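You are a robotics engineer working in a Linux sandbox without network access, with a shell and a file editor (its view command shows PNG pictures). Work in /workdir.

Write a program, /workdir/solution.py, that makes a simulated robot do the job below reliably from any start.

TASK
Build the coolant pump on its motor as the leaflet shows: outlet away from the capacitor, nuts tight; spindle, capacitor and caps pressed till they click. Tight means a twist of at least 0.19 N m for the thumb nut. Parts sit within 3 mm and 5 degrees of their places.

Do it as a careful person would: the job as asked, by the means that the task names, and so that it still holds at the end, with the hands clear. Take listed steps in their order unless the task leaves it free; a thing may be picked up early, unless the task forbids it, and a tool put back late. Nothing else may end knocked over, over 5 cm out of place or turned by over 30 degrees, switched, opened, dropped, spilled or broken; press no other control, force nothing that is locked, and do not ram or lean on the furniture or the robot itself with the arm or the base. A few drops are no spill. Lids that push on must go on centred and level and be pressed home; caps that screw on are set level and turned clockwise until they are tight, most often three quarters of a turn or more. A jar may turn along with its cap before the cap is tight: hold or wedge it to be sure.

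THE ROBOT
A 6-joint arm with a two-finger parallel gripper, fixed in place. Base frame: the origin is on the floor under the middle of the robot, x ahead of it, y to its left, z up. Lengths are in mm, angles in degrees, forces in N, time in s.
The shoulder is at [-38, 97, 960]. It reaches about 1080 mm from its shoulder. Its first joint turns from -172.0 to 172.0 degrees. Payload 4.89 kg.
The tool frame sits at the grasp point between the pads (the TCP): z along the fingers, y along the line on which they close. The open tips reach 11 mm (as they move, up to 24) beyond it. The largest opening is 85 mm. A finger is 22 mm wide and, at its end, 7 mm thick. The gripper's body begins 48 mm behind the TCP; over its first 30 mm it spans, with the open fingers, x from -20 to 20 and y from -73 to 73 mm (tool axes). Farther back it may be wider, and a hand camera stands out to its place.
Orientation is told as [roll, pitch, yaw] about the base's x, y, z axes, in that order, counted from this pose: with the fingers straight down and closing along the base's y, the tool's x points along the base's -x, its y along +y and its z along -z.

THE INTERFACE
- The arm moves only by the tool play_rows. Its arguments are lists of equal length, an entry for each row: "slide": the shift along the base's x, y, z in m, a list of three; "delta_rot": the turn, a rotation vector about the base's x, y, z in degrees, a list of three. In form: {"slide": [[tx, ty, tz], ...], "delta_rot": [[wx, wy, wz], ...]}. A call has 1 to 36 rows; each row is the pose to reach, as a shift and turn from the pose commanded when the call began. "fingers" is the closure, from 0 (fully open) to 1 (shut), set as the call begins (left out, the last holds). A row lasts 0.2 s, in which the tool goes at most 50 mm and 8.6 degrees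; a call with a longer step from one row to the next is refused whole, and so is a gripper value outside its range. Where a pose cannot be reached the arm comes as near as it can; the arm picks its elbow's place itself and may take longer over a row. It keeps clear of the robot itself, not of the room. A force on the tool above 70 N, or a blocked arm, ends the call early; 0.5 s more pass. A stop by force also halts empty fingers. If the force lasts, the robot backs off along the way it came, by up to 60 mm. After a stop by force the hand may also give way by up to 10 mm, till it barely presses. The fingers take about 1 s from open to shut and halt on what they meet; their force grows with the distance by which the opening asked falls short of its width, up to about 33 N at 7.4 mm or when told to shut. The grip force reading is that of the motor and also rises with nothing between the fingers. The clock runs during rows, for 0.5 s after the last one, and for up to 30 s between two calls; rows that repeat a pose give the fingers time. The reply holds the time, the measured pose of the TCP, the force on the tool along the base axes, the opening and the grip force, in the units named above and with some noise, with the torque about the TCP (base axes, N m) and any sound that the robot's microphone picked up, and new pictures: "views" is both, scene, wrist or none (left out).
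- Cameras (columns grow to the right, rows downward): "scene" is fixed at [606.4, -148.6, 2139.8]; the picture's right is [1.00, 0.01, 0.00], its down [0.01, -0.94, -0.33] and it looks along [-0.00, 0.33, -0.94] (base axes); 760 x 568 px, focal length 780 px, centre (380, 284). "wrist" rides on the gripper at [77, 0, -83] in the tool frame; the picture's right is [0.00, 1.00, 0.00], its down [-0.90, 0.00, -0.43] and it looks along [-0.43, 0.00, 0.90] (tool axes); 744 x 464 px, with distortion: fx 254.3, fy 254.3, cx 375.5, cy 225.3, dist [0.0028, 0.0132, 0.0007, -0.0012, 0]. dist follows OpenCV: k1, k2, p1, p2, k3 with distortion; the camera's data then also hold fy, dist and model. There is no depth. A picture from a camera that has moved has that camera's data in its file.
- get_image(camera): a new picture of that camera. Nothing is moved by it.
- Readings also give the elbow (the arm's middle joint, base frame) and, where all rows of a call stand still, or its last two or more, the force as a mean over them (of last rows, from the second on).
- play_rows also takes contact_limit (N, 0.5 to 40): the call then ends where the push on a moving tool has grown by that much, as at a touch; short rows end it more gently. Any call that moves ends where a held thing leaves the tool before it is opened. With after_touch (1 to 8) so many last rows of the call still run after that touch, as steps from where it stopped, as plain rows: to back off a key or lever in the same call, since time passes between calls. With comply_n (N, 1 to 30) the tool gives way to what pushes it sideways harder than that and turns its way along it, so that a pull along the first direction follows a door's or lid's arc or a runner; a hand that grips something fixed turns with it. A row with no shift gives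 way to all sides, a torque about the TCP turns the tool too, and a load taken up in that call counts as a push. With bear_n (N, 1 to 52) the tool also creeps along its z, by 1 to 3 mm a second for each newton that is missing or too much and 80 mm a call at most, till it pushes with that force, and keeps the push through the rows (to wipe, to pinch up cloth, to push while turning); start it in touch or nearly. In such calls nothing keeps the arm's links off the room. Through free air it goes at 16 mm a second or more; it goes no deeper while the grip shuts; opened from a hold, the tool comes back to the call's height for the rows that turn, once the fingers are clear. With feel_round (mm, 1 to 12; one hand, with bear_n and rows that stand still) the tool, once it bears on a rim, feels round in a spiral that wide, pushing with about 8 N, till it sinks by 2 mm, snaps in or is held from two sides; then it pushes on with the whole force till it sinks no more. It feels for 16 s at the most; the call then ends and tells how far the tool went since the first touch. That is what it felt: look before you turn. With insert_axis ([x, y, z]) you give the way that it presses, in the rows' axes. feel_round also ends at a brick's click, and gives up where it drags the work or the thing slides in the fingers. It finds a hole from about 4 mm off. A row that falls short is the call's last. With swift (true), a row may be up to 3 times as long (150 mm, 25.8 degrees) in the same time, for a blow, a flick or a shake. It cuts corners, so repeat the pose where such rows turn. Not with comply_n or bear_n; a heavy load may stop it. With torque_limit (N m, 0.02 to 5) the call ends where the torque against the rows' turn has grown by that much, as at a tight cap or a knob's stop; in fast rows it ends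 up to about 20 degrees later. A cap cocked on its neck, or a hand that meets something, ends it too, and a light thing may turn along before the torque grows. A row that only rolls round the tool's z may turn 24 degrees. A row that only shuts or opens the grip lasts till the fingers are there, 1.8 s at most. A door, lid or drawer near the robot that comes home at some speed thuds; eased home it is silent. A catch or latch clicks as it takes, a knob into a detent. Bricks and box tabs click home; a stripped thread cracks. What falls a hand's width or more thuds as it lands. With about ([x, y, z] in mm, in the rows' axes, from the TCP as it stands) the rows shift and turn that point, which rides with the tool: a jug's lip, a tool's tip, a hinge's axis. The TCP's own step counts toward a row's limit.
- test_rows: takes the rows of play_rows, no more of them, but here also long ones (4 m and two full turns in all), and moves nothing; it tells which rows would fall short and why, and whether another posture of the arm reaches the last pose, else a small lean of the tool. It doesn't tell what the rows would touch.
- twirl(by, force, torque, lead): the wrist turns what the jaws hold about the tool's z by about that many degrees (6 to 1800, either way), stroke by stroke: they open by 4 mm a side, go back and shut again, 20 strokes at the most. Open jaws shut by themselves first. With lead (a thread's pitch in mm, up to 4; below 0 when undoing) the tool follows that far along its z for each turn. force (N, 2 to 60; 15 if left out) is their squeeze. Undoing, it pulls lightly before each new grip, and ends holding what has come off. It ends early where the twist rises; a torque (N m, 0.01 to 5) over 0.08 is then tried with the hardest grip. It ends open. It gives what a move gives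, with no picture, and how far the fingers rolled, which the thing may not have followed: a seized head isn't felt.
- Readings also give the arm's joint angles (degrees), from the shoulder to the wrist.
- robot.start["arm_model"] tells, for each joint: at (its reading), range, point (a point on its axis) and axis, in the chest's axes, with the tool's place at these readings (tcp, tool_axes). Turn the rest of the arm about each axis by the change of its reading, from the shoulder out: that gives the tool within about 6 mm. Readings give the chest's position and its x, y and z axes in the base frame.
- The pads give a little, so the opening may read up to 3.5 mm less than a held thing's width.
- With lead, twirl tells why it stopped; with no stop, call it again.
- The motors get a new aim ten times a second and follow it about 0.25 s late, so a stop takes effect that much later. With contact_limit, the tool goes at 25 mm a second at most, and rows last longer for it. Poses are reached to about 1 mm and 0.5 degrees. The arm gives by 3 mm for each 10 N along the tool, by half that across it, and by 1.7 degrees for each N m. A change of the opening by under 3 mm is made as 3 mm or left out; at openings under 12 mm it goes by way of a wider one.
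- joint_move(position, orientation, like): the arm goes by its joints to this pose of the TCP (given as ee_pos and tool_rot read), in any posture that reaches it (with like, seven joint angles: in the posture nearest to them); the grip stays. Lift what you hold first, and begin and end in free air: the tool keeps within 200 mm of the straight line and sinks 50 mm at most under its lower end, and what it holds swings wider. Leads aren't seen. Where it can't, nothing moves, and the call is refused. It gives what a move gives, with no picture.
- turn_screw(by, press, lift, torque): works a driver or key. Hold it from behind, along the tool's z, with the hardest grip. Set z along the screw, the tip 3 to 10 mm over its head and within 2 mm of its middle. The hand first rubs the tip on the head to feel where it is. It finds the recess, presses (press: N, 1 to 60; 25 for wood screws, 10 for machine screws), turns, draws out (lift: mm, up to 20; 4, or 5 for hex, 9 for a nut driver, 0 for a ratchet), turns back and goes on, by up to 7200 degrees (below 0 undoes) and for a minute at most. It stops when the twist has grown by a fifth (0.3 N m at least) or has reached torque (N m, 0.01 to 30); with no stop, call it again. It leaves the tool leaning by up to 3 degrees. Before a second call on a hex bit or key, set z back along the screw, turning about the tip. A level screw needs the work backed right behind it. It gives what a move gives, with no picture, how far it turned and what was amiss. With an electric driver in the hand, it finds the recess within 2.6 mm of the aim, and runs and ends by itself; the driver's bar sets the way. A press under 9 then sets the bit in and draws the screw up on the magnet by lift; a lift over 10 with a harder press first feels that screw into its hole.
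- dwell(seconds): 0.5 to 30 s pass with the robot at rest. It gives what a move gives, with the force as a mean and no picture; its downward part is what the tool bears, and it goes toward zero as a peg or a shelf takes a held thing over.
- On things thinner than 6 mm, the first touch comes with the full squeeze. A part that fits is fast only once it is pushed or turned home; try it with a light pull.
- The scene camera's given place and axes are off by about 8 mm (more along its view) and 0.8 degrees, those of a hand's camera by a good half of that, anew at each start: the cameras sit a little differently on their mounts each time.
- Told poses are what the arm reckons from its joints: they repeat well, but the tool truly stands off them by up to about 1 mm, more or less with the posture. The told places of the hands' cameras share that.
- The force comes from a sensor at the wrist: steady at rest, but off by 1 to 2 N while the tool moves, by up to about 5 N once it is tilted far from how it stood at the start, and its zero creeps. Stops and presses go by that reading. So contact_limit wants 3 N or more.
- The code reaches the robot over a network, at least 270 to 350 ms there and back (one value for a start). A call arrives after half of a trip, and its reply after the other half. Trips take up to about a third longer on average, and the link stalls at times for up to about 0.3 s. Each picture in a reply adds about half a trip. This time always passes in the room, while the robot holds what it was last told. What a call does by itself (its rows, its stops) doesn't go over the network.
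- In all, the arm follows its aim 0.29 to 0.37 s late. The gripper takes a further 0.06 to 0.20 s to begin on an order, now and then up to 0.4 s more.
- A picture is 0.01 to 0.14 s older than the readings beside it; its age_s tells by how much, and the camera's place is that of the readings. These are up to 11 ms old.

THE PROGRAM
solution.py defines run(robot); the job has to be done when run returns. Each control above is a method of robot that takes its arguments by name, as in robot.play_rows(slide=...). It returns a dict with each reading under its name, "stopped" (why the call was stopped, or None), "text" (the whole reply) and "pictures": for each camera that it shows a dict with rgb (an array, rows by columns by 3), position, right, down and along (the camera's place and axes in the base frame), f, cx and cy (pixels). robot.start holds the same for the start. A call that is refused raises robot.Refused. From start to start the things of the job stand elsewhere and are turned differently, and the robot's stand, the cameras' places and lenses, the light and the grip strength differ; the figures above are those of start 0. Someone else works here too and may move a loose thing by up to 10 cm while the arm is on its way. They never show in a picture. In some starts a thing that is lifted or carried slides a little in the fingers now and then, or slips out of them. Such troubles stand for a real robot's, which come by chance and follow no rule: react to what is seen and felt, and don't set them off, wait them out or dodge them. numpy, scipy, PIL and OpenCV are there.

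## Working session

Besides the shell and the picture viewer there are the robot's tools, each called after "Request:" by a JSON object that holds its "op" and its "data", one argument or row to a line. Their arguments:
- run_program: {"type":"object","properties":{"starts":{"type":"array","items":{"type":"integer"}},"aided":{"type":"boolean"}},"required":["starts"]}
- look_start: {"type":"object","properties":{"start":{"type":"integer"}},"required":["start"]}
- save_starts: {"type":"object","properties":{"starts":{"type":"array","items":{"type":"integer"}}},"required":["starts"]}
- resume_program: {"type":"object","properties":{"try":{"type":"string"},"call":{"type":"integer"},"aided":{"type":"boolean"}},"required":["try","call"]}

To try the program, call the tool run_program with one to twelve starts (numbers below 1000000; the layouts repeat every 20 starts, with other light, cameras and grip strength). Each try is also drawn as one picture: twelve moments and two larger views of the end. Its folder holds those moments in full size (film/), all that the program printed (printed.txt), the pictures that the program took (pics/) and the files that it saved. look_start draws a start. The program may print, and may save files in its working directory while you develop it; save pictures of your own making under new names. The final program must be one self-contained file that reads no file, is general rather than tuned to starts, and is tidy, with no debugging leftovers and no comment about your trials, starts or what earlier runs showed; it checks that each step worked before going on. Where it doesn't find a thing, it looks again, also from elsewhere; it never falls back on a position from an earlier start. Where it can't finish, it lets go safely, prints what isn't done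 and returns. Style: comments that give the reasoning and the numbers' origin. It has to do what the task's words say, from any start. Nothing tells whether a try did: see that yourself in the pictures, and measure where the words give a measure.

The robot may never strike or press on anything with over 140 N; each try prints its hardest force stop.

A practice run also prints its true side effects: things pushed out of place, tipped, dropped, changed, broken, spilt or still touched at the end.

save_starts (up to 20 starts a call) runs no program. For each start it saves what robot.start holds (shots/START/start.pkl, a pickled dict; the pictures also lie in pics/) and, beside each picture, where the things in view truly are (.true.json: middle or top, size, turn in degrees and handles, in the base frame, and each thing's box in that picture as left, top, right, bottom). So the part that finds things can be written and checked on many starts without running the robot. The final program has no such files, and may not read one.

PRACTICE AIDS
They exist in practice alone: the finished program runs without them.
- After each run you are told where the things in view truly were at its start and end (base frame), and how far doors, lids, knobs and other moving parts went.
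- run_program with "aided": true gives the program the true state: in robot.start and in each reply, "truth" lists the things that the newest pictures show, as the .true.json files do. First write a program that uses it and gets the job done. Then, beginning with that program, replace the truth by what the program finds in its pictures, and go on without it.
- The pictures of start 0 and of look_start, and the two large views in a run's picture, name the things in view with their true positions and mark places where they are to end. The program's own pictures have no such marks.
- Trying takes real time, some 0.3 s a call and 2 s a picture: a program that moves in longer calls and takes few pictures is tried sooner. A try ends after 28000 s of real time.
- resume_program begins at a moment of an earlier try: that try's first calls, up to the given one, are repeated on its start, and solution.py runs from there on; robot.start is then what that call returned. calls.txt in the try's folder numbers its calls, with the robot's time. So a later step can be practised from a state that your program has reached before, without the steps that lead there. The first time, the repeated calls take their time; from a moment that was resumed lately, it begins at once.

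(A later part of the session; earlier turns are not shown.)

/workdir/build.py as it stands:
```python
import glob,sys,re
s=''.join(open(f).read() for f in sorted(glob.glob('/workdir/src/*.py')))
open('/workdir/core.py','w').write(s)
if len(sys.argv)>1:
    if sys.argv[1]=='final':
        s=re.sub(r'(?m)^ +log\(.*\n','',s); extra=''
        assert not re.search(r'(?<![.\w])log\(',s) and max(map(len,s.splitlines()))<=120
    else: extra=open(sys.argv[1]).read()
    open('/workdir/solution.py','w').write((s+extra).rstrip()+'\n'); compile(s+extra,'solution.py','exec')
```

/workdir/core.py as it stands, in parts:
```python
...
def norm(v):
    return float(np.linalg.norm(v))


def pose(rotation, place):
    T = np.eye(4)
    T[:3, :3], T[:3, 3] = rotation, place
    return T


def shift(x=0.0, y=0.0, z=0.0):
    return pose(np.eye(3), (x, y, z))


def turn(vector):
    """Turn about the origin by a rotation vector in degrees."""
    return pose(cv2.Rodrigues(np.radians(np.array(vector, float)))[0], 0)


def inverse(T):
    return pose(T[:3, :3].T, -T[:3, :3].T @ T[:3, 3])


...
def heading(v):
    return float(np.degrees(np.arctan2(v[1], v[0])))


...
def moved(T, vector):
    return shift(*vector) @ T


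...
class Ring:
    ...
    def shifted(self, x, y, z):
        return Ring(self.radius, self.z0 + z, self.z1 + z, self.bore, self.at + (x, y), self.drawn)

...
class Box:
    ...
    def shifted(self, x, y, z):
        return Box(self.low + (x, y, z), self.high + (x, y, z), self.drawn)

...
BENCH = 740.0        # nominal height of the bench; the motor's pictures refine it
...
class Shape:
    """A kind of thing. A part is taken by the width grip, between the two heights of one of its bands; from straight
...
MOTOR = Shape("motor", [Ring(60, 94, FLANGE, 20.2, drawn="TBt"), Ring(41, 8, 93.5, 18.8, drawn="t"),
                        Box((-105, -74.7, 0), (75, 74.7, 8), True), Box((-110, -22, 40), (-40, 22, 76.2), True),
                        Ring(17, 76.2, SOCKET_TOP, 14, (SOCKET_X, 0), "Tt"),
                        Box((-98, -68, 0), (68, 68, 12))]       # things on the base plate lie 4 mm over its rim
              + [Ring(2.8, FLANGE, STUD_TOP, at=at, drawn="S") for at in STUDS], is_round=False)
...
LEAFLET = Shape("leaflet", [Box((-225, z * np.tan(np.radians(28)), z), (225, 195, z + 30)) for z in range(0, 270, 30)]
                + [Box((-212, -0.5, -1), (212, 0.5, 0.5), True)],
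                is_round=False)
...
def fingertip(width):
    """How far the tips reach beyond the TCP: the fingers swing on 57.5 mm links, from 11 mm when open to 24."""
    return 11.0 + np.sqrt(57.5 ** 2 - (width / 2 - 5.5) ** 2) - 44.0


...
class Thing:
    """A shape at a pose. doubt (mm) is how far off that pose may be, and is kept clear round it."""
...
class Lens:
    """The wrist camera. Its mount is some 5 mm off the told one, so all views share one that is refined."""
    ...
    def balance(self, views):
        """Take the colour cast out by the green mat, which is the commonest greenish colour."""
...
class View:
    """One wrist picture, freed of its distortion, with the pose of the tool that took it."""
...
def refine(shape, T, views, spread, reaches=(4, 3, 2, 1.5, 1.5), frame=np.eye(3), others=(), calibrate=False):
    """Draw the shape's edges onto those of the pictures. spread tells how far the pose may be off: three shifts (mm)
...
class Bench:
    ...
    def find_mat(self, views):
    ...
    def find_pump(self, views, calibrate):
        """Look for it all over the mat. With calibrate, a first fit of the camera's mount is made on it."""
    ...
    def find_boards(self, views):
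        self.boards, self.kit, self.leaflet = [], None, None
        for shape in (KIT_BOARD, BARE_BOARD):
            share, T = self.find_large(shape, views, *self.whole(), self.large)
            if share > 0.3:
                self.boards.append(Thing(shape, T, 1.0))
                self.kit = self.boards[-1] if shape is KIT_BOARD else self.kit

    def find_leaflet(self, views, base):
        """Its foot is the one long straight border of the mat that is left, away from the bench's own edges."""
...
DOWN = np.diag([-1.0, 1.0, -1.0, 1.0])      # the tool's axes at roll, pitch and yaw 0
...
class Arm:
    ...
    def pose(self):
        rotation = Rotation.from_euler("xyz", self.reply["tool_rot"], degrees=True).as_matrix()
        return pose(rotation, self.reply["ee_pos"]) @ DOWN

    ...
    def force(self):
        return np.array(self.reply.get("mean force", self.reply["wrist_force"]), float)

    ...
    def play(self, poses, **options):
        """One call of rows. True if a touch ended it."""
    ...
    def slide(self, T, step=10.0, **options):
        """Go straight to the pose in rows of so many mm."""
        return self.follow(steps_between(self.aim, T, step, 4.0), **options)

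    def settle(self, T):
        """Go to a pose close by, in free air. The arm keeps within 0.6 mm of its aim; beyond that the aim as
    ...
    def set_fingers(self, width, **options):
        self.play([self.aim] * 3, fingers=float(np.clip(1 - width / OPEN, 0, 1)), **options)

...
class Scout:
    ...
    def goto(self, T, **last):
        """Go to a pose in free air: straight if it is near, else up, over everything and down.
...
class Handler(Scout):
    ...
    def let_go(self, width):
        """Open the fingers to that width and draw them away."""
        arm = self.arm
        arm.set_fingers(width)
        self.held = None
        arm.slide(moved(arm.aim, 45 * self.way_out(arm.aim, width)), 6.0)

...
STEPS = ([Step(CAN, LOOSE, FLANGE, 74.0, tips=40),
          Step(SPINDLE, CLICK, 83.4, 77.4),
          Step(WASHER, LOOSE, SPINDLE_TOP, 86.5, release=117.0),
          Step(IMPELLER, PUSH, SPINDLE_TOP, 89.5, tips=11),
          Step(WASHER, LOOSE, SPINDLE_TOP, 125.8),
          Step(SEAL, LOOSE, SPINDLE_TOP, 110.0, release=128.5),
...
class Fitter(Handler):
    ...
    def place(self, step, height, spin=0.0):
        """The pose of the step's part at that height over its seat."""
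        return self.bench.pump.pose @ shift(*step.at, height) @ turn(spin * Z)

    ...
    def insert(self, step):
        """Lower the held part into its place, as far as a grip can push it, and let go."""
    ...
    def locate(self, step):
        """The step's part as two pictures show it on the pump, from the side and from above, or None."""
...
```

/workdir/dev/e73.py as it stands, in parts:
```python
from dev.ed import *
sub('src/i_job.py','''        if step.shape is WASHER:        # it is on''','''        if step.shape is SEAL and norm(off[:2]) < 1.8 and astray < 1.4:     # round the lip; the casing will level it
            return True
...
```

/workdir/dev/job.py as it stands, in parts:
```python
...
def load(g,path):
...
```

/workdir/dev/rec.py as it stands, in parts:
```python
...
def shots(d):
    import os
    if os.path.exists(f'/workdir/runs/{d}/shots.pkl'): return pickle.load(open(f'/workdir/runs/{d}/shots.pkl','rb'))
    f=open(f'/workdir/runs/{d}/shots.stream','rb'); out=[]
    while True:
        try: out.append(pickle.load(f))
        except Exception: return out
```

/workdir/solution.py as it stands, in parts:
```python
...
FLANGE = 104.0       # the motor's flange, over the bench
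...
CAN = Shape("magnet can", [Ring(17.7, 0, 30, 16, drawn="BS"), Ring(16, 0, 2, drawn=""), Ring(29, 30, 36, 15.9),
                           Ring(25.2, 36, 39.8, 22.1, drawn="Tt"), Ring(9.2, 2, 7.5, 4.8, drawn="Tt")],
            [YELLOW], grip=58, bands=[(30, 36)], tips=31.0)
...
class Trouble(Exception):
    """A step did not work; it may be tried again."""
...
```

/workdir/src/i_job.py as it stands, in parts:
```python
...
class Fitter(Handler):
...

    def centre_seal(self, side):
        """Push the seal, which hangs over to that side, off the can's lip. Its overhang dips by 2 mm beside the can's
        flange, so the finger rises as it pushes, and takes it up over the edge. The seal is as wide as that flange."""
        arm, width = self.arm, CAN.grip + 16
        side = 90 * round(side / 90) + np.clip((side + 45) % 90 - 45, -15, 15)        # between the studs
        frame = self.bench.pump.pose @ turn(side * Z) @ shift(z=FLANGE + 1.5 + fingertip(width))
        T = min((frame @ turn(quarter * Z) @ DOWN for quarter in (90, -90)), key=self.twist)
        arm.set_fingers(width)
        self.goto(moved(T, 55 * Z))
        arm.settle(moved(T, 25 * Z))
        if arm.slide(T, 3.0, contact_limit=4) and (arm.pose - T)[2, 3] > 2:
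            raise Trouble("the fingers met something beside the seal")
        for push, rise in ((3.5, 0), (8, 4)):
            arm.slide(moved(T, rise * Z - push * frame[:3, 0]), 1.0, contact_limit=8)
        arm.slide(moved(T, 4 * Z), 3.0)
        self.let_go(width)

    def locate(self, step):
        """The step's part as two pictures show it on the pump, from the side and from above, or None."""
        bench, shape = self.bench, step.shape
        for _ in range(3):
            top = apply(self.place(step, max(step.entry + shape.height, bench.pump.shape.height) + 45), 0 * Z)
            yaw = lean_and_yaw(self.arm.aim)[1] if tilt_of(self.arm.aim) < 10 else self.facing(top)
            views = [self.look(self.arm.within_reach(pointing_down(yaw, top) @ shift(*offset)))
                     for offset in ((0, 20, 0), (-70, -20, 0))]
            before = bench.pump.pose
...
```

```bash
cd /workdir
python3 build.py && cat > dev/t74.py <<'EOF'
from dev.pics import *
S=job.shots('043_start141'); R={c:r for _,c,r in S}
lens=Lens(S[0][2]['pictures']['wrist'])
tour=[View(r,lens) for c,r in R.items() if c<=193]; lens.balance(tour[:1])
b=Bench(); b.find_mat(tour)
built=Shape('pump',MOTOR.solids+[so.shifted(*s.at,s.seat) for s in STEPS[:5] for so in s.shape.solids],is_round=False)
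b.pump=Thing(built,shift(z=BENCH)); b.find_pump(tour,True)
vs=[View(r,lens) for c,r in R.items() if 194<c<=200]
b.pump.pose=refine(built,b.pump.pose,vs,(8,8,2,0,0,3),(12,10,8,6,4,3,2,1.5,1.5),calibrate=True)
b.find_boards(tour); b.find_leaflet(tour,np.array([-38,97,0.]))
print(b.pump.pose[:3,3],len(vs))
pickle.dump(dict(mount=lens.mount,gains=lens.gains,pump=b.pump.pose,leaflet=b.leaflet.pose,outline=b.outline),open('dev/s141.pkl','wb'))
EOF
python3 -m dev.t74
cat > dev/d_seal3.py <<'EOF'
import sys; sys.path.insert(0,'/workdir')
from dev.job import *
def run(robot):
    st=pickle.load(open('/workdir/dev/s141.pkl','rb'))
    rec=G['rec']=Rec(robot,181); f=G['fitter']=Fitter(rec); arm=f.arm
    f.built=Shape('pump',MOTOR.solids+[so.shifted(*s.at,s.seat) for s in STEPS[:5] for so in s.shape.solids],is_round=False)
    f.bench.pump=Thing(f.built,st['pump']); f.bench.leaflet=Thing(LEAFLET,st['leaflet']); f.bench.outline=st['outline']; f.lens.mount=st['mount']; f.lens.gains=st['gains']; f.entered=True
    def say(tag,T,look=True):
        if look: arm.play([arm.aim]*2,views='wrist')
        log(tag,(arm.pose-T)[:3,3]@T[:3,:3],arm.force@T[:3,:3],'w',arm.width,[(t['name'][-4:],*t['centre'],t['tilt']) for t in rec.truth or [] if t['name'] in ('casing seal','magnet can')])
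    def begin(side,z,width=74,quarters=(90,-90)):
        frame=f.bench.pump.pose@turn(side*Z)@shift(z=z+fingertip(width))
        T=min((frame@turn(q*Z)@DOWN for q in quarters),key=f.twist)
        arm.set_fingers(width); f.goto(moved(T,55*Z)); arm.settle(moved(T,25*Z)); arm.slide(T,3.0,contact_limit=4); say('down',T,False)
        return T,-frame[:3,0]
    def touch(side,more):
        T,inward=begin(side,105.)
        if arm.slide(moved(T,6.5*inward),1.0,contact_limit=3):
            say('touch',T); arm.slide(moved(arm.aim,more*inward),1.0); say('more',T)
        arm.slide(moved(arm.aim,5*Z),1.0); say('rose',T)
        arm.slide(moved(T,8*inward+5*Z),1.0,contact_limit=4); say('in',T)
        arm.slide(moved(T,5*Z),3.0); f.let_go(74)
    def cross(side,w):
        T,inward=begin(side,111.,74,(0,180))
        arm.set_fingers(w); say('shut',T)
        arm.slide(moved(T,4*Z),1.0); say('rose',T)
        arm.slide(moved(T,4*Z+3.7*inward),1.0); say('in',T)
        f.let_go(74)
    for name,arg in eval(open('/workdir/dev/seal_var.txt').read()):
        part=f.locate(STEPS[5]); off=(inverse(f.place(STEPS[5],110))@part.pose)[:3,3]; say('seen',arm.pose,False)
        if norm(off[:2])<1.8: break
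        log('VARIANT',name,arg); locals()[name](90*round(heading(off)/90),arg)
    f.locate(STEPS[5]); say('seen',arm.pose,False)
EOF
echo "[('touch',1.0),('touch',0.4),('cross',54)]" > dev/seal_var.txt; python3 build.py dev/d_seal3.py
```

```text
[527.77 448.09 740.62] 6
```

Request:
{"op": "resume_program", "data": {
  "try": "040_start141",
  "call": 181,
  "aided": true
}}

```text
start 141: the program ran to its end; ended at 799 s after 35 calls; force stops 0; side effects: none; picture: runs/045_start141/film.png
truly, at the start (base frame, mm): pump motor middle [518.0, 434.0, 816.0], turned 54.0 degrees; magnet can middle [129.0, 619.0, 760.0], turned -46.0 degrees; thrust washer middle [258.0, 470.0, 761.0], turned -45.0 degrees; magnet impeller middle [225.0, 370.0, 758.0], turned -87.0 degrees; thrust washer middle [216.0, 513.0, 761.0], turned -45.0 degrees; casing seal middle [279.0, 640.0, 762.0], turned -45.0 degrees; pump casing middle [449.0, 218.0, 781.0], turned 171.0 degrees; ceramic spindle middle [301.0, 513.0, 782.0], turned -45.0 degrees; thumb nut middle [321.0, 378.0, 747.0], turned 81.0 degrees; thumb nut middle [597.0, 144.0, 757.0], turned 88.0 degrees; thumb nut middle [779.0, 348.0, 747.0], turned 36.0 degrees; thumb nut middle [262.0, 316.0, 747.0], turned -18.0 degrees; port cap middle [688.0, 381.0, 748.0], turned 76.0 degrees; port cap middle [375.0, 351.0, 748.0], turned 177.0 degrees; motor capacitor middle [408.0, 624.0, 752.0], turned -45.0 degrees; parts board middle [642.0, 183.0, 748.0], turned -49.0 degrees
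truly, at the end (base frame, mm): pump motor middle [518.0, 434.0, 816.0], turned 54.0 degrees; magnet can middle [529.0, 447.0, 834.0], turned -97.0 degrees; magnet impeller middle [529.0, 448.0, 849.0], turned -76.0 degrees; thrust washer middle [528.0, 448.0, 868.0], turned -62.0 degrees; casing seal middle [528.0, 449.0, 853.0], turned 38.0 degrees; ceramic spindle middle [529.0, 447.0, 847.0], turned -53.0 degrees; thumb nut middle [321.0, 378.0, 747.0], turned 81.0 degrees; thumb nut middle [597.0, 144.0, 757.0], turned 88.0 degrees; thumb nut middle [779.0, 348.0, 747.0], turned 36.0 degrees; port cap middle [688.0, 381.0, 748.0], turned 76.0 degrees; port cap middle [375.0, 351.0, 748.0], turned 177.0 degrees; motor capacitor middle [408.0, 624.0, 752.0], turned -45.0 degrees; leaflet middle [691.0, 621.0, 873.0], turned -35.0 degrees; parts board middle [642.0, 183.0, 748.0], turned -49.0 degrees; parts board middle [269.0, 566.0, 761.0], turned -45.0 degrees
```

```bash
cd /workdir; for d in runs/045*; do echo $d; cat $d/log.txt | cut -c1-170; done
```

```text
runs/045_start141
[183 722] locate [ 0.3  3.5 -0.2] 5.13 0.64 0.98
[183 722] seen [0. 0. 0.] [-0.1 -0.8 -0.1] w 74.30 [(' can', 529.0, 447.0, 834.0, 0), ('seal', 525.0, 451.0, 855.0, 14)]
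[183 722] VARIANT touch 1.00
[187 737] down [-0.1  0.2 -0.5] [ 0.6 -0.4 -0.1] w 74.30 [(' can', 529.0, 447.0, 834.0, 0), ('seal', 525.0, 451.0, 855.0, 14)]
[189 741] touch [ 0.4 -4.3 -0.5] [0.7 1.4 0. ] w 74.80 [(' can', 529.0, 447.0, 834.0, 0), ('seal', 525.0, 450.0, 855.0, 14)]
[191 744] more [ 0.5 -4.5 -0.5] [0.5 2.8 0. ] w 74.80 [(' can', 529.0, 447.0, 834.0, 0), ('seal', 525.0, 450.0, 855.0, 13)]
[193 748] rose [ 0.9 -5.2 -5.1] [0.7 1.1 0.3] w 74.80 [(' can', 528.0, 447.0, 835.0, 3), ('seal', 526.0, 450.0, 855.0, 5)]
[195 751] in [ 0.9 -5.8 -5.3] [0.6 1.9 0.2] w 74.80 [(' can', 529.0, 447.0, 834.0, 0), ('seal', 527.0, 450.0, 854.0, 5)]
[200 761] locate [0.6 2.5 0.8] 4.76 0.75 0.97
[200 761] seen [0. 0. 0.] [ 0.4 -0.1 -0.2] w 74.30 [(' can', 529.0, 447.0, 834.0, 0), ('seal', 526.0, 450.0, 854.0, 5)]
[200 761] VARIANT touch 0.40
[204 773] down [ 0.9 -0.3 -0.2] [ 0.7 -0.1 -0.6] w 74.30 [(' can', 529.0, 447.0, 834.0, 0), ('seal', 526.0, 450.0, 854.0, 5)]
[207 780] rose [ 0.9 -6.8 -4.7] [ 0.7  0.2 -0.5] w 74.30 [(' can', 529.0, 447.0, 834.0, 0), ('seal', 528.0, 449.0, 853.0, 3)]
[209 783] in [ 1.2 -7.7 -4.9] [ 0.5  1.4 -0.6] w 74.80 [(' can', 529.0, 447.0, 834.0, 0), ('seal', 528.0, 449.0, 853.0, 2)]
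[214 793] locate [0.7 0.3 1.1] 1.75 0.60 0.97
[214 793] seen [0. 0. 0.] [ 0.6  0.  -0.4] w 74.30 [(' can', 529.0, 447.0, 834.0, 0), ('seal', 528.0, 449.0, 853.0, 2)]
[216 799] locate [0.7 0.7 1. ] 2.39 0.61 0.98
[216 799] seen [0. 0. 0.] [ 0.3 -0.1 -0.6] w 74.30 [(' can', 529.0, 447.0, 834.0, 0), ('seal', 528.0, 449.0, 853.0, 2)]
```

```bash
cd /workdir && cat > dev/e74.py <<'EOF'
s=open('src/i_job.py').read()
a=s.index('    def centre_seal(self, side):'); b=s.index('    def locate(self, step):')
s=s[:a]+'''    def centre_seal(self, side):
        """Push the seal, which hangs over to that side, off the can's lip with one pad. The overhang may have dipped
        by 3 mm beside the can's flange, so the pad rises while it bears on it, and takes it up over the edge."""
        arm, width = self.arm, CAN.grip + 16        # the seal is as wide as that flange; the pad starts 8 mm off
        side = 90 * round(side / 90) + np.clip((side + 45) % 90 - 45, -15, 15)        # between the studs
        frame = self.bench.pump.pose @ turn(side * Z) @ shift(z=FLANGE + 1 + fingertip(width))
        T, inward = min((frame @ turn(a * Z) @ DOWN for a in (90, -90)), key=self.twist), -frame[:3, 0]
        arm.set_fingers(width)
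        self.goto(moved(T, 55 * Z))
        arm.settle(moved(T, 25 * Z))
        if arm.slide(T, 3.0, contact_limit=4) and (arm.pose - T)[2, 3] > 2:
            raise Trouble("the fingers met something beside the seal")
        if arm.slide(moved(T, 6.5 * inward), 1.0, contact_limit=3):
            arm.slide(moved(arm.aim, inward))
        arm.slide(moved(arm.aim, 5 * Z), 1.0)
        arm.slide(moved(T, 5 * Z + 8 * inward), 1.0, contact_limit=10)
        arm.slide(moved(T, 5 * Z), 3.0)
        self.let_go(width)

'''+s[b:]
open('src/i_job.py','w').write(s)
EOF
python3 -m dev.e74; python3 build.py final && mkdir -p bak/src_046 && cp src/*.py bak/src_046/ && cp solution.py bak/solution_046.py; grep -n "def span" -A4 src/b_geom.py; grep -n "def heading" -A4 src/b_geom.py
```

```text
99:def span(half, step):
100-    return np.arange(-np.ceil(half / step), np.ceil(half / step) + 1) * step
101-
102-
103-class Ring:
49:def heading(v):
50-    return float(np.degrees(np.arctan2(v[1], v[0])))
51-
52-
53-def level(degrees):
```

Request:
{"op": "run_program", "data": {
  "starts": [170,161,152,153,154,155,156,157,158,159,160,162]
}}

```text
start 170: the program ran to its end; ended at 2598 s after 447 calls; force stops 0; side effects: none; picture: runs/046_start170/film.png
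truly, at the start (base frame, mm): pump motor middle [511.0, 465.0, 816.0], turned -45.0 degrees; magnet can middle [476.0, 680.0, 760.0], turned 22.0 degrees; thrust washer middle [315.0, 545.0, 761.0], turned -38.0 degrees; magnet impeller middle [455.0, 345.0, 758.0], turned -150.0 degrees; thrust washer middle [268.0, 581.0, 761.0], turned -38.0 degrees; casing seal middle [315.0, 716.0, 762.0], turned -38.0 degrees; pump casing middle [701.0, 397.0, 787.0], turned -162.0 degrees; ceramic spindle middle [352.0, 592.0, 782.0], turned -38.0 degrees; thumb nut middle [853.0, 179.0, 747.0], turned -6.0 degrees; thumb nut middle [606.0, 231.0, 757.0], turned -71.0 degrees; thumb nut middle [345.0, 390.0, 747.0], turned -54.0 degrees; thumb nut middle [413.0, 387.0, 747.0], turned 91.0 degrees; port cap middle [619.0, 291.0, 758.0], turned 78.0 degrees; port cap middle [584.0, 159.0, 748.0], turned -58.0 degrees; motor capacitor middle [330.0, 853.0, 753.0], turned -92.0 degrees
truly, at the end (base frame, mm): pump motor middle [511.0, 465.0, 816.0], turned -45.0 degrees; pump casing middle [536.0, 441.0, 881.0], turned -45.0 degrees; thumb nut middle [523.0, 503.0, 891.0], turned -2.0 degrees; thumb nut middle [523.0, 403.0, 891.0], turned -100.0 degrees; thumb nut middle [473.0, 452.0, 891.0], turned -70.0 degrees; thumb nut middle [573.0, 453.0, 891.0], turned 75.0 degrees; port cap middle [523.0, 453.0, 913.0], turned 89.0 degrees; port cap middle [573.0, 404.0, 913.0], turned -43.0 degrees; motor capacitor middle [460.0, 516.0, 849.0], turned 54.0 degrees; leaflet middle [752.0, 694.0, 873.0], turned -37.0 degrees; parts board middle [314.0, 641.0, 761.0], turned -38.0 degrees; parts board middle [700.0, 276.0, 748.0], turned -45.0 degrees
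magnet can: the part slipped out of the fingers
impeller: the part slipped out of the fingers
The pump is built.

start 161: the program ran to its end; ended at 2500 s after 432 calls; force stops 0; side effects: none; picture: runs/046_start161/film.png
truly, at the start (base frame, mm): pump motor middle [518.0, 434.0, 816.0], turned 54.0 degrees; magnet can middle [129.0, 619.0, 760.0], turned -46.0 degrees; thrust washer middle [258.0, 470.0, 761.0], turned -45.0 degrees; magnet impeller middle [225.0, 370.0, 758.0], turned -87.0 degrees; thrust washer middle [216.0, 513.0, 761.0], turned -45.0 degrees; casing seal middle [279.0, 640.0, 762.0], turned -45.0 degrees; pump casing middle [449.0, 218.0, 781.0], turned 171.0 degrees; ceramic spindle middle [301.0, 513.0, 782.0], turned -45.0 degrees; thumb nut middle [321.0, 378.0, 747.0], turned 81.0 degrees; thumb nut middle [597.0, 144.0, 757.0], turned 88.0 degrees; thumb nut middle [779.0, 348.0, 747.0], turned 36.0 degrees; thumb nut middle [262.0, 316.0, 747.0], turned -18.0 degrees; port cap middle [688.0, 381.0, 748.0], turned 76.0 degrees; port cap middle [375.0, 351.0, 748.0], turned 177.0 degrees; motor capacitor middle [408.0, 624.0, 752.0], turned -45.0 degrees; parts board middle [642.0, 183.0, 748.0], turned -49.0 degrees
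truly, at the end (base frame, mm): pump motor middle [518.0, 433.0, 816.0], turned 54.0 degrees; pump casing middle [540.0, 462.0, 881.0], turned 54.0 degrees; thumb nut middle [521.0, 497.0, 891.0], turned 51.0 degrees; thumb nut middle [479.0, 440.0, 891.0], turned 65.0 degrees; thumb nut middle [536.0, 398.0, 891.0], turned 46.0 degrees; thumb nut middle [578.0, 455.0, 891.0], turned -41.0 degrees; port cap middle [529.0, 448.0, 913.0], turned 140.0 degrees; port cap middle [571.0, 504.0, 913.0], turned 171.0 degrees; motor capacitor middle [475.0, 375.0, 849.0], turned -144.0 degrees; leaflet middle [691.0, 621.0, 873.0], turned -35.0 degrees; parts board middle [642.0, 183.0, 748.0], turned -49.0 degrees; parts board middle [269.0, 566.0, 761.0], turned -45.0 degrees
thumb nut: the part slipped out of the fingers
The pump is built.

start 152: the program ran to its end; ended at 2076 s after 364 calls; force stops 0; side effects: none; picture: runs/046_start152/film.png
truly, at the start (base frame, mm): pump motor middle [481.0, 295.0, 816.0], turned -48.0 degrees; magnet can middle [180.0, 544.0, 770.0], turned 125.0 degrees; thrust washer middle [247.0, 419.0, 761.0], turned -65.0 degrees; magnet impeller middle [543.0, 431.0, 758.0], turned 18.0 degrees; thrust washer middle [222.0, 474.0, 761.0], turned -65.0 degrees; casing seal middle [326.0, 571.0, 762.0], turned -65.0 degrees; pump casing middle [785.0, 184.0, 787.0], turned 39.0 degrees; ceramic spindle middle [302.0, 444.0, 782.0], turned -65.0 degrees; thumb nut middle [616.0, 379.0, 747.0], turned -116.0 degrees; thumb nut middle [711.0, 57.0, 757.0], turned -116.0 degrees; thumb nut middle [624.0, 243.0, 757.0], turned -97.0 degrees; thumb nut middle [781.0, 21.0, 747.0], turned -94.0 degrees; port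 cap middle [606.0, 62.0, 758.0], turned 109.0 degrees; port cap middle [550.0, 89.0, 758.0], turned 166.0 degrees; motor capacitor middle [214.0, 697.0, 753.0], turned 103.0 degrees; parts board middle [290.0, 505.0, 761.0], turned -65.0 degrees
truly, at the end (base frame, mm): pump motor middle [481.0, 295.0, 816.0], turned -48.0 degrees; pump casing middle [504.0, 270.0, 881.0], turned -48.0 degrees; thumb nut middle [442.0, 285.0, 891.0], turned -86.0 degrees; thumb nut middle [490.0, 232.0, 891.0], turned -98.0 degrees; thumb nut middle [542.0, 280.0, 891.0], turned -116.0 degrees; thumb nut middle [495.0, 332.0, 891.0], turned -70.0 degrees; port cap middle [539.0, 231.0, 913.0], turned 133.0 degrees; port cap middle [493.0, 283.0, 913.0], turned -179.0 degrees; motor capacitor middle [432.0, 350.0, 849.0], turned 63.0 degrees; leaflet middle [710.0, 526.0, 873.0], turned -46.0 degrees; parts board middle [290.0, 505.0, 761.0], turned -65.0 degrees; parts board middle [659.0, 141.0, 748.0], turned -43.0 degrees
The pump is built.

start 153: the program ran to its end; ended at 2062 s after 365 calls; force stops 0; side effects: none; picture: runs/046_start153/film.png
truly, at the start (base frame, mm): pump motor middle [496.0, 341.0, 816.0], turned -50.0 degrees; magnet can middle [479.0, 554.0, 760.0], turned 117.0 degrees; thrust washer middle [280.0, 482.0, 761.0], turned -54.0 degrees; magnet impeller middle [395.0, 436.0, 758.0], turned 32.0 degrees; thrust washer middle [244.0, 530.0, 761.0], turned -54.0 degrees; casing seal middle [327.0, 646.0, 762.0], turned -54.0 degrees; pump casing middle [704.0, -50.0, 781.0], turned -36.0 degrees; ceramic spindle middle [328.0, 517.0, 782.0], turned -54.0 degrees; thumb nut middle [720.0, 56.0, 757.0], turned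 13.0 degrees; thumb nut middle [412.0, 180.0, 747.0], turned -82.0 degrees; thumb nut middle [308.0, 297.0, 747.0], turned -166.0 degrees; thumb nut middle [496.0, 172.0, 747.0], turned 139.0 degrees; port cap middle [751.0, 98.0, 758.0], turned 47.0 degrees; port cap middle [626.0, 188.0, 758.0], turned -63.0 degrees; motor capacitor middle [378.0, 610.0, 762.0], turned 24.0 degrees; parts board middle [305.0, 574.0, 761.0], turned -54.0 degrees
truly, at the end (base frame, mm): pump motor middle [495.0, 341.0, 816.0], turned -50.0 degrees; pump casing middle [518.0, 315.0, 881.0], turned -50.0 degrees; thumb nut middle [511.0, 378.0, 891.0], turned 24.0 degrees; thumb nut middle [457.0, 332.0, 891.0], turned -81.0 degrees; thumb nut middle [502.0, 278.0, 891.0], turned 158.0 degrees; thumb nut middle [557.0, 323.0, 891.0], turned 169.0 degrees; port cap middle [552.0, 275.0, 913.0], turned 58.0 degrees; port cap middle [506.0, 329.0, 913.0], turned -40.0 degrees; motor capacitor middle [448.0, 396.0, 849.0], turned -179.0 degrees; leaflet middle [770.0, 445.0, 873.0], turned -54.0 degrees; parts board middle [305.0, 574.0, 761.0], turned -54.0 degrees; parts board middle [626.0, 97.0, 748.0], turned -44.0 degrees
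The pump is built.

start 154: the program ran to its end; ended at 2461 s after 464 calls; force stops 0; side effects: none; picture: runs/046_start154/film.png
truly, at the start (base frame, mm): pump motor middle [396.0, 348.0, 816.0], turned -179.0 degrees; magnet can middle [118.0, 382.0, 760.0], turned -3.0 degrees; thrust washer middle [168.0, 424.0, 761.0], turned -41.0 degrees; magnet impeller middle [298.0, 619.0, 758.0], turned -30.0 degrees; thrust washer middle [123.0, 463.0, 761.0], turned -41.0 degrees; casing seal middle [177.0, 595.0, 762.0], turned -41.0 degrees; pump casing middle [681.0, 137.0, 787.0], turned -157.0 degrees; ceramic spindle middle [207.0, 469.0, 782.0], turned -41.0 degrees; thumb nut middle [506.0, 44.0, 747.0], turned -90.0 degrees; thumb nut middle [298.0, 221.0, 747.0], turned 80.0 degrees; thumb nut middle [578.0, 10.0, 751.0], turned -74.0 degrees; thumb nut middle [413.0, 129.0, 747.0], turned 82.0 degrees; port cap middle [511.0, 245.0, 754.0], turned 119.0 degrees; port cap middle [645.0, 338.0, 753.0], turned -125.0 degrees; motor capacitor middle [58.0, 569.0, 758.0], turned 139.0 degrees; parts board middle [172.0, 520.0, 761.0], turned -41.0 degrees
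truly, at the end (base frame, mm): pump motor middle [397.0, 348.0, 816.0], turned -179.0 degrees; pump casing middle [362.0, 348.0, 881.0], turned -179.0 degrees; thumb nut middle [343.0, 382.0, 891.0], turned -67.0 degrees; thumb nut middle [344.0, 312.0, 891.0], turned 103.0 degrees; thumb nut middle [415.0, 312.0, 891.0], turned 101.0 degrees; thumb nut middle [414.0, 383.0, 891.0], turned 100.0 degrees; port cap middle [380.0, 348.0, 913.0], turned 85.0 degrees; port cap middle [310.0, 347.0, 913.0], turned -137.0 degrees; motor capacitor middle [469.0, 348.0, 849.0], turned 3.0 degrees; leaflet middle [584.0, 658.0, 873.0], turned -53.0 degrees; parts board middle [172.0, 520.0, 761.0], turned -41.0 degrees; parts board middle [614.0, 174.0, 748.0], turned -52.0 degrees
thrust washer: the part slipped out of the fingers
port cap: the port cap has slid in the fingers
The pump is built.

start 155: the program ran to its end; ended at 2224 s after 394 calls; force stops 0; side effects: none; picture: runs/046_start155/film.png
truly, at the start (base frame, mm): pump motor middle [531.0, 519.0, 816.0], turned 46.0 degrees; magnet can middle [393.0, 400.0, 760.0], turned 15.0 degrees; thrust washer middle [296.0, 510.0, 761.0], turned -51.0 degrees; magnet impeller middle [230.0, 768.0, 758.0], turned -158.0 degrees; thrust washer middle [258.0, 556.0, 761.0], turned -51.0 degrees; casing seal middle [335.0, 676.0, 762.0], turned -51.0 degrees; pump casing middle [840.0, 297.0, 787.0], turned -123.0 degrees; ceramic spindle middle [342.0, 547.0, 782.0], turned -51.0 degrees; thumb nut middle [612.0, 424.0, 747.0], turned 79.0 degrees; thumb nut middle [660.0, 305.0, 758.0], turned -25.0 degrees; thumb nut middle [738.0, 192.0, 757.0], turned -56.0 degrees; thumb nut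 middle [491.0, 307.0, 747.0], turned -83.0 degrees; port cap middle [613.0, 110.0, 748.0], turned 157.0 degrees; port cap middle [537.0, 331.0, 748.0], turned 130.0 degrees; motor capacitor middle [249.0, 668.0, 762.0], turned 145.0 degrees; parts board middle [317.0, 603.0, 761.0], turned -51.0 degrees
truly, at the end (base frame, mm): pump motor middle [531.0, 518.0, 816.0], turned 46.0 degrees; pump casing middle [556.0, 544.0, 881.0], turned 46.0 degrees; thumb nut middle [543.0, 581.0, 891.0], turned 23.0 degrees; thumb nut middle [593.0, 532.0, 891.0], turned -19.0 degrees; thumb nut middle [493.0, 530.0, 891.0], turned -46.0 degrees; thumb nut middle [544.0, 481.0, 891.0], turned -91.0 degrees; port cap middle [592.0, 581.0, 913.0], turned -172.0 degrees; port cap middle [543.0, 531.0, 913.0], turned 146.0 degrees; motor capacitor middle [481.0, 466.0, 849.0], turned -133.0 degrees; leaflet middle [716.0, 724.0, 873.0], turned -36.0 degrees; parts board middle [317.0, 603.0, 761.0], turned -51.0 degrees; parts board middle [741.0, 281.0, 748.0], turned -31.0 degrees
The pump is built.

start 156: the program ran to its end; ended at 5123 s after 879 calls; force stops 0; side effects: none; picture: runs/046_start156/film.png
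truly, at the start (base frame, mm): pump motor middle [518.0, 500.0, 816.0], turned 25.0 degrees; magnet can middle [375.0, 858.0, 760.0], turned -92.0 degrees; thrust washer middle [362.0, 598.0, 761.0], turned -52.0 degrees; magnet impeller middle [281.0, 588.0, 758.0], turned -179.0 degrees; thrust washer middle [325.0, 646.0, 761.0], turned -52.0 degrees; casing seal middle [403.0, 764.0, 762.0], turned -52.0 degrees; pump casing middle [871.0, 191.0, 777.0], turned -141.0 degrees; ceramic spindle middle [409.0, 635.0, 782.0], turned -52.0 degrees; thumb nut middle [675.0, 431.0, 747.0], turned 150.0 degrees; thumb nut middle [607.0, 296.0, 757.0], turned 32.0 degrees; thumb nut middle [653.0, 165.0, 747.0], turned -126.0 degrees; thumb nut middle [699.0, 244.0, 757.0], turned 11.0 degrees; port cap middle [755.0, 366.0, 758.0], turned -160.0 degrees; port cap middle [725.0, 552.0, 748.0], turned 54.0 degrees; motor capacitor middle [371.0, 459.0, 752.0], turned -111.0 degrees
truly, at the end (base frame, mm): pump motor middle [518.0, 500.0, 816.0], turned 25.0 degrees; pump casing middle [550.0, 515.0, 881.0], turned 25.0 degrees; thumb nut middle [551.0, 555.0, 891.0], turned -115.0 degrees; thumb nut middle [517.0, 461.0, 891.0], turned -93.0 degrees; thumb nut middle [487.0, 525.0, 891.0], turned -131.0 degrees; thumb nut middle [581.0, 490.0, 891.0], turned 7.0 degrees; port cap middle [598.0, 537.0, 913.0], turned 178.0 degrees; port cap middle [534.0, 508.0, 913.0], turned 64.0 degrees; motor capacitor middle [452.0, 470.0, 849.0], turned -101.0 degrees; parts board middle [384.0, 692.0, 761.0], turned -52.0 degrees; leaflet middle [761.0, 774.0, 873.0], turned -53.0 degrees; parts board middle [735.0, 311.0, 748.0], turned -45.0 degrees
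impeller: the part slipped out of the fingers
thumb nut: the part slipped out of the fingers
thumb nut: the part slipped out of the fingers
capacitor: the capacitor has been moved
capacitor: no capacitor is to be seen
capacitor: no capacitor is to be seen
capacitor: no capacitor is to be seen
The pump is built.

start 157: the program ran to its end; ended at 2716 s after 503 calls; force stops 0; side effects: none; picture: runs/046_start157/film.png
truly, at the start (base frame, mm): pump motor middle [472.0, 365.0, 816.0], turned 131.0 degrees; magnet can middle [381.0, 672.0, 760.0], turned 174.0 degrees; thrust washer middle [228.0, 479.0, 761.0], turned -67.0 degrees; magnet impeller middle [534.0, 483.0, 758.0], turned 87.0 degrees; thrust washer middle [205.0, 534.0, 761.0], turned -67.0 degrees; casing seal middle [311.0, 628.0, 762.0], turned -67.0 degrees; pump casing middle [682.0, 318.0, 787.0], turned 130.0 degrees; ceramic spindle middle [283.0, 502.0, 782.0], turned -67.0 degrees; thumb nut middle [314.0, 355.0, 747.0], turned 126.0 degrees; thumb nut middle [716.0, 141.0, 757.0], turned 18.0 degrees; thumb nut middle [626.0, -23.0, 747.0], turned -169.0 degrees; thumb nut middle [481.0, 130.0, 747.0], turned 53.0 degrees; port cap middle [664.0, 193.0, 758.0], turned 151.0 degrees; port cap middle [412.0, 194.0, 748.0], turned -170.0 degrees; motor capacitor middle [457.0, 499.0, 753.0], turned -38.0 degrees; leaflet middle [649.0, 642.0, 873.0], turned -45.0 degrees
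truly, at the end (base frame, mm): pump motor middle [472.0, 364.0, 816.0], turned 131.0 degrees; pump casing middle [449.0, 391.0, 881.0], turned 131.0 degrees; thumb nut middle [411.0, 381.0, 891.0], turned 160.0 degrees; thumb nut middle [465.0, 427.0, 891.0], turned 34.0 degrees; thumb nut middle [457.0, 328.0, 891.0], turned -149.0 degrees; thumb nut middle [511.0, 374.0, 891.0], turned 56.0 degrees; port cap middle [461.0, 377.0, 913.0], turned 179.0 degrees; port cap middle [415.0, 430.0, 913.0], turned -107.0 degrees; motor capacitor middle [519.0, 309.0, 849.0], turned 45.0 degrees; leaflet middle [649.0, 642.0, 873.0], turned -45.0 degrees; parts board middle [665.0, 170.0, 748.0], turned -45.0 degrees; parts board middle [273.0, 563.0, 761.0], turned -67.0 degrees
thumb nut: the thumb nut has been moved
port cap: the part slipped out of the fingers
port cap: the part slipped out of the fingers
The pump is built.

start 158: the program ran to its end; ended at 2334 s after 412 calls; force stops 0; side effects: none; picture: runs/046_start158/film.png
truly, at the start (base frame, mm): pump motor middle [497.0, 340.0, 816.0], turned 16.0 degrees; magnet can middle [546.0, 538.0, 760.0], turned -46.0 degrees; thrust washer middle [350.0, 488.0, 761.0], turned -54.0 degrees; magnet impeller middle [345.0, 770.0, 758.0], turned -134.0 degrees; thrust washer middle [315.0, 537.0, 761.0], turned -54.0 degrees; casing seal middle [397.0, 653.0, 762.0], turned -54.0 degrees; pump casing middle [856.0, 234.0, 787.0], turned 6.0 degrees; ceramic spindle middle [399.0, 524.0, 782.0], turned -54.0 degrees; thumb nut middle [595.0, 605.0, 747.0], turned 28.0 degrees; thumb nut middle [694.0, 497.0, 747.0], turned -104.0 degrees; thumb nut middle [568.0, 196.0, 747.0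], turned -91.0 degrees; thumb nut middle [668.0, 447.0, 747.0], turned -19.0 degrees; port cap middle [763.0, 436.0, 748.0], turned 29.0 degrees; port cap middle [781.0, 133.0, 758.0], turned 72.0 degrees; motor capacitor middle [454.0, 516.0, 762.0], turned -38.0 degrees; parts board middle [735.0, 241.0, 748.0], turned -45.0 degrees
truly, at the end (base frame, mm): pump motor middle [497.0, 340.0, 816.0], turned 16.0 degrees; pump casing middle [531.0, 349.0, 881.0], turned 16.0 degrees; thumb nut middle [470.0, 369.0, 891.0], turned -15.0 degrees; thumb nut middle [557.0, 320.0, 891.0], turned -136.0 degrees; thumb nut middle [538.0, 388.0, 891.0], turned -149.0 degrees; thumb nut middle [489.0, 301.0, 891.0], turned -19.0 degrees; port cap middle [514.0, 344.0, 913.0], turned 30.0 degrees; port cap middle [581.0, 364.0, 913.0], turned 103.0 degrees; motor capacitor middle [427.0, 319.0, 849.0], turned -150.0 degrees; parts board middle [375.0, 581.0, 761.0], turned -54.0 degrees; parts board middle [735.0, 241.0, 748.0], turned -45.0 degrees
magnet can: the magnet can has been moved
The pump is built.

start 159: the program ran to its end; ended at 2130 s after 385 calls; force stops 0; side effects: none; picture: runs/046_start159/film.png
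truly, at the start (base frame, mm): pump motor middle [393.0, 379.0, 816.0], turned -49.0 degrees; magnet can middle [185.0, 419.0, 760.0], turned -23.0 degrees; thrust washer middle [227.0, 474.0, 761.0], turned -43.0 degrees; magnet impeller middle [100.0, 475.0, 758.0], turned -35.0 degrees; thrust washer middle [183.0, 515.0, 761.0], turned -43.0 degrees; casing seal middle [242.0, 644.0, 762.0], turned -43.0 degrees; pump casing middle [600.0, 274.0, 787.0], turned 50.0 degrees; ceramic spindle middle [268.0, 518.0, 782.0], turned -43.0 degrees; thumb nut middle [239.0, 356.0, 747.0], turned 114.0 degrees; thumb nut middle [457.0, 159.0, 757.0], turned 54.0 degrees; thumb nut middle [318.0, 196.0, 747.0], turned -172.0 degrees; thumb nut middle [262.0, 302.0, 747.0], turned -75.0 degrees; port cap middle [428.0, 225.0, 748.0], turned -69.0 degrees; port cap middle [749.0, 67.0, 748.0], turned 61.0 degrees; motor capacitor middle [102.0, 653.0, 753.0], turned 12.0 degrees; parts board middle [234.0, 570.0, 761.0], turned -43.0 degrees
truly, at the end (base frame, mm): pump motor middle [392.0, 378.0, 816.0], turned -49.0 degrees; pump casing middle [415.0, 352.0, 881.0], turned -49.0 degrees; thumb nut middle [454.0, 362.0, 891.0], turned 42.0 degrees; thumb nut middle [407.0, 415.0, 891.0], turned 52.0 degrees; thumb nut middle [354.0, 369.0, 891.0], turned 34.0 degrees; thumb nut middle [400.0, 315.0, 891.0], turned -99.0 degrees; port cap middle [403.0, 366.0, 913.0], turned -59.0 degrees; port cap middle [449.0, 313.0, 913.0], turned 87.0 degrees; motor capacitor middle [345.0, 433.0, 849.0], turned -177.0 degrees; leaflet middle [650.0, 579.0, 873.0], turned -32.0 degrees; parts board middle [234.0, 570.0, 761.0], turned -43.0 degrees
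The pump is built.

start 160: the program ran to its end; ended at 2232 s after 406 calls; force stops 0; side effects: none; picture: runs/046_start160/film.png
truly, at the start (base frame, mm): pump motor middle [582.0, 394.0, 816.0], turned -45.0 degrees; magnet can middle [450.0, 734.0, 760.0], turned -134.0 degrees; thrust washer middle [371.0, 475.0, 761.0], turned -38.0 degrees; magnet impeller middle [521.0, 524.0, 758.0], turned -145.0 degrees; thrust washer middle [323.0, 511.0, 761.0], turned -38.0 degrees; casing seal middle [371.0, 646.0, 762.0], turned -38.0 degrees; pump casing middle [927.0, 164.0, 787.0], turned 47.0 degrees; ceramic spindle middle [407.0, 522.0, 782.0], turned -38.0 degrees; thumb nut middle [804.0, 344.0, 752.0], turned -142.0 degrees; thumb nut middle [453.0, 264.0, 747.0], turned -2.0 degrees; thumb nut middle [694.0, 33.0, 747.0], turned -13.0 degrees; thumb nut middle [734.0, 430.0, 747.0], turned 30.0 degrees; port cap middle [818.0, 49.0, 754.0], turned -108.0 degrees; port cap middle [605.0, 236.0, 748.0], turned -39.0 degrees; motor capacitor middle [193.0, 552.0, 752.0], turned -81.0 degrees; parts board middle [369.0, 571.0, 761.0], turned -38.0 degrees
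truly, at the end (base frame, mm): pump motor middle [581.0, 394.0, 816.0], turned -45.0 degrees; pump casing middle [606.0, 370.0, 881.0], turned -45.0 degrees; thumb nut middle [594.0, 332.0, 891.0], turned 118.0 degrees; thumb nut middle [544.0, 382.0, 891.0], turned -18.0 degrees; thumb nut middle [594.0, 432.0, 891.0], turned -14.0 degrees; thumb nut middle [644.0, 382.0, 891.0], turned -3.0 degrees; port cap middle [643.0, 333.0, 913.0], turned -15.0 degrees; port cap middle [593.0, 383.0, 913.0], turned -53.0 degrees; motor capacitor middle [530.0, 446.0, 849.0], turned 174.0 degrees; leaflet middle [905.0, 504.0, 873.0], turned -33.0 degrees; parts board middle [369.0, 571.0, 761.0], turned -38.0 degrees
The pump is built.

start 162: the program ran to its end; ended at 2107 s after 364 calls; force stops 0; side effects: none; picture: runs/046_start162/film.png
truly, at the start (base frame, mm): pump motor middle [330.0, 437.0, 816.0], turned 168.0 degrees; magnet can middle [544.0, 518.0, 760.0], turned 140.0 degrees; thrust washer middle [221.0, 609.0, 761.0], turned -42.0 degrees; magnet impeller middle [432.0, 671.0, 758.0], turned -167.0 degrees; thrust washer middle [177.0, 649.0, 761.0], turned -42.0 degrees; casing seal middle [234.0, 779.0, 762.0], turned -42.0 degrees; pump casing middle [655.0, 335.0, 787.0], turned -61.0 degrees; ceramic spindle middle [261.0, 653.0, 782.0], turned -42.0 degrees; thumb nut middle [598.0, 266.0, 757.0], turned -115.0 degrees; thumb nut middle [535.0, 211.0, 757.0], turned 104.0 degrees; thumb nut middle [659.0, 192.0, 757.0], turned 21.0 degrees; thumb nut middle [452.0, 566.0, 747.0], turned -31.0 degrees; port cap middle [617.0, 154.0, 758.0], turned -141.0 degrees; port cap middle [382.0, 279.0, 748.0], turned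 -39.0 degrees; motor capacitor middle [100.0, 622.0, 752.0], turned -82.0 degrees
truly, at the end (base frame, mm): pump motor middle [330.0, 437.0, 816.0], turned 168.0 degrees; pump casing middle [296.0, 445.0, 881.0], turned 168.0 degrees; thumb nut middle [286.0, 483.0, 891.0], turned -79.0 degrees; thumb nut middle [355.0, 467.0, 891.0], turned 118.0 degrees; thumb nut middle [340.0, 398.0, 891.0], turned 75.0 degrees; thumb nut middle [271.0, 413.0, 891.0], turned -25.0 degrees; port cap middle [245.0, 456.0, 913.0], turned -81.0 degrees; port cap middle [313.0, 441.0, 913.0], turned -21.0 degrees; motor capacitor middle [401.0, 421.0, 849.0], turned -80.0 degrees; parts board middle [227.0, 705.0, 761.0], turned -42.0 degrees; leaflet middle [598.0, 783.0, 873.0], turned -36.0 degrees; parts board middle [580.0, 245.0, 748.0], turned -57.0 degrees
The pump is built.
```

```bash
cd /workdir; cmp solution.py bak/solution_046.py && cmp solution.py runs/046_start156/solution.py && echo same; wc -l solution.py; grep -nE "open\(|pickle|truth|/workdir|(^|[^.a-z_])log\(|TODO|start [0-9]|trial" solution.py; sed -n 1,25p solution.py; python3 -m pyflakes solution.py 2>&1 | head
```

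```text
same
2173 solution.py
"""Builds the coolant pump on its motor in the leaflet's order: magnet can, spindle, washer, impeller, washer, seal,
casing with its outlet away from the capacitor, four thumb nuts crosswise, two port caps and the capacitor.

Everything is found with the wrist camera, by fitting the edges of simple solids to its pictures. A tour over the bench
gives a rough plan of it, and pictures of the motor from six sides calibrate the camera. Then each part is
  1. looked at from close by, and set upright on the mat first if it lies so that it cannot be fitted,
  2. picked up, and checked for how it sits in the fingers,
  3. lowered by touch into its place on the pump, which is found anew each time,
  4. pushed till it clicks or turned till it is tight, and looked at in its place.
After any mishap the hand draws back and sets down what it holds, the bench is surveyed again and the step begins anew.

Lengths are in mm, angles in degrees and forces in N; poses are 4 x 4 matrices in the base frame.
"""
import contextlib
import functools
import itertools

import cv2
import numpy as np
from scipy import ndimage
from scipy.spatial.transform import Rotation


# ---------------------------------------------------------------------------
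# Poses (4 x 4 matrices, mm) and solids
python3.13: No module named pyflakes
```

View /workdir/runs/046_start156/film.png

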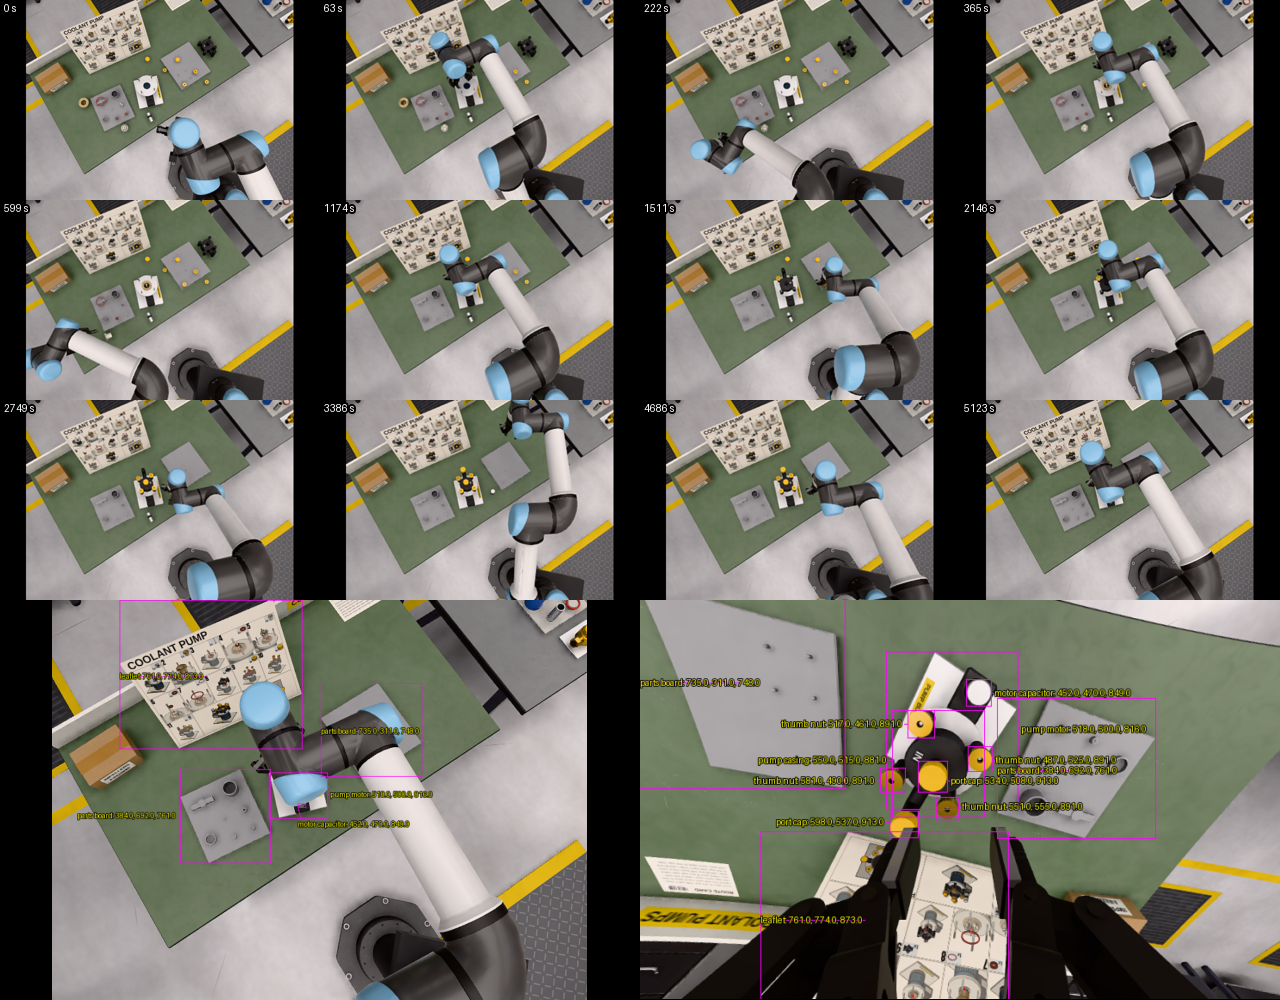

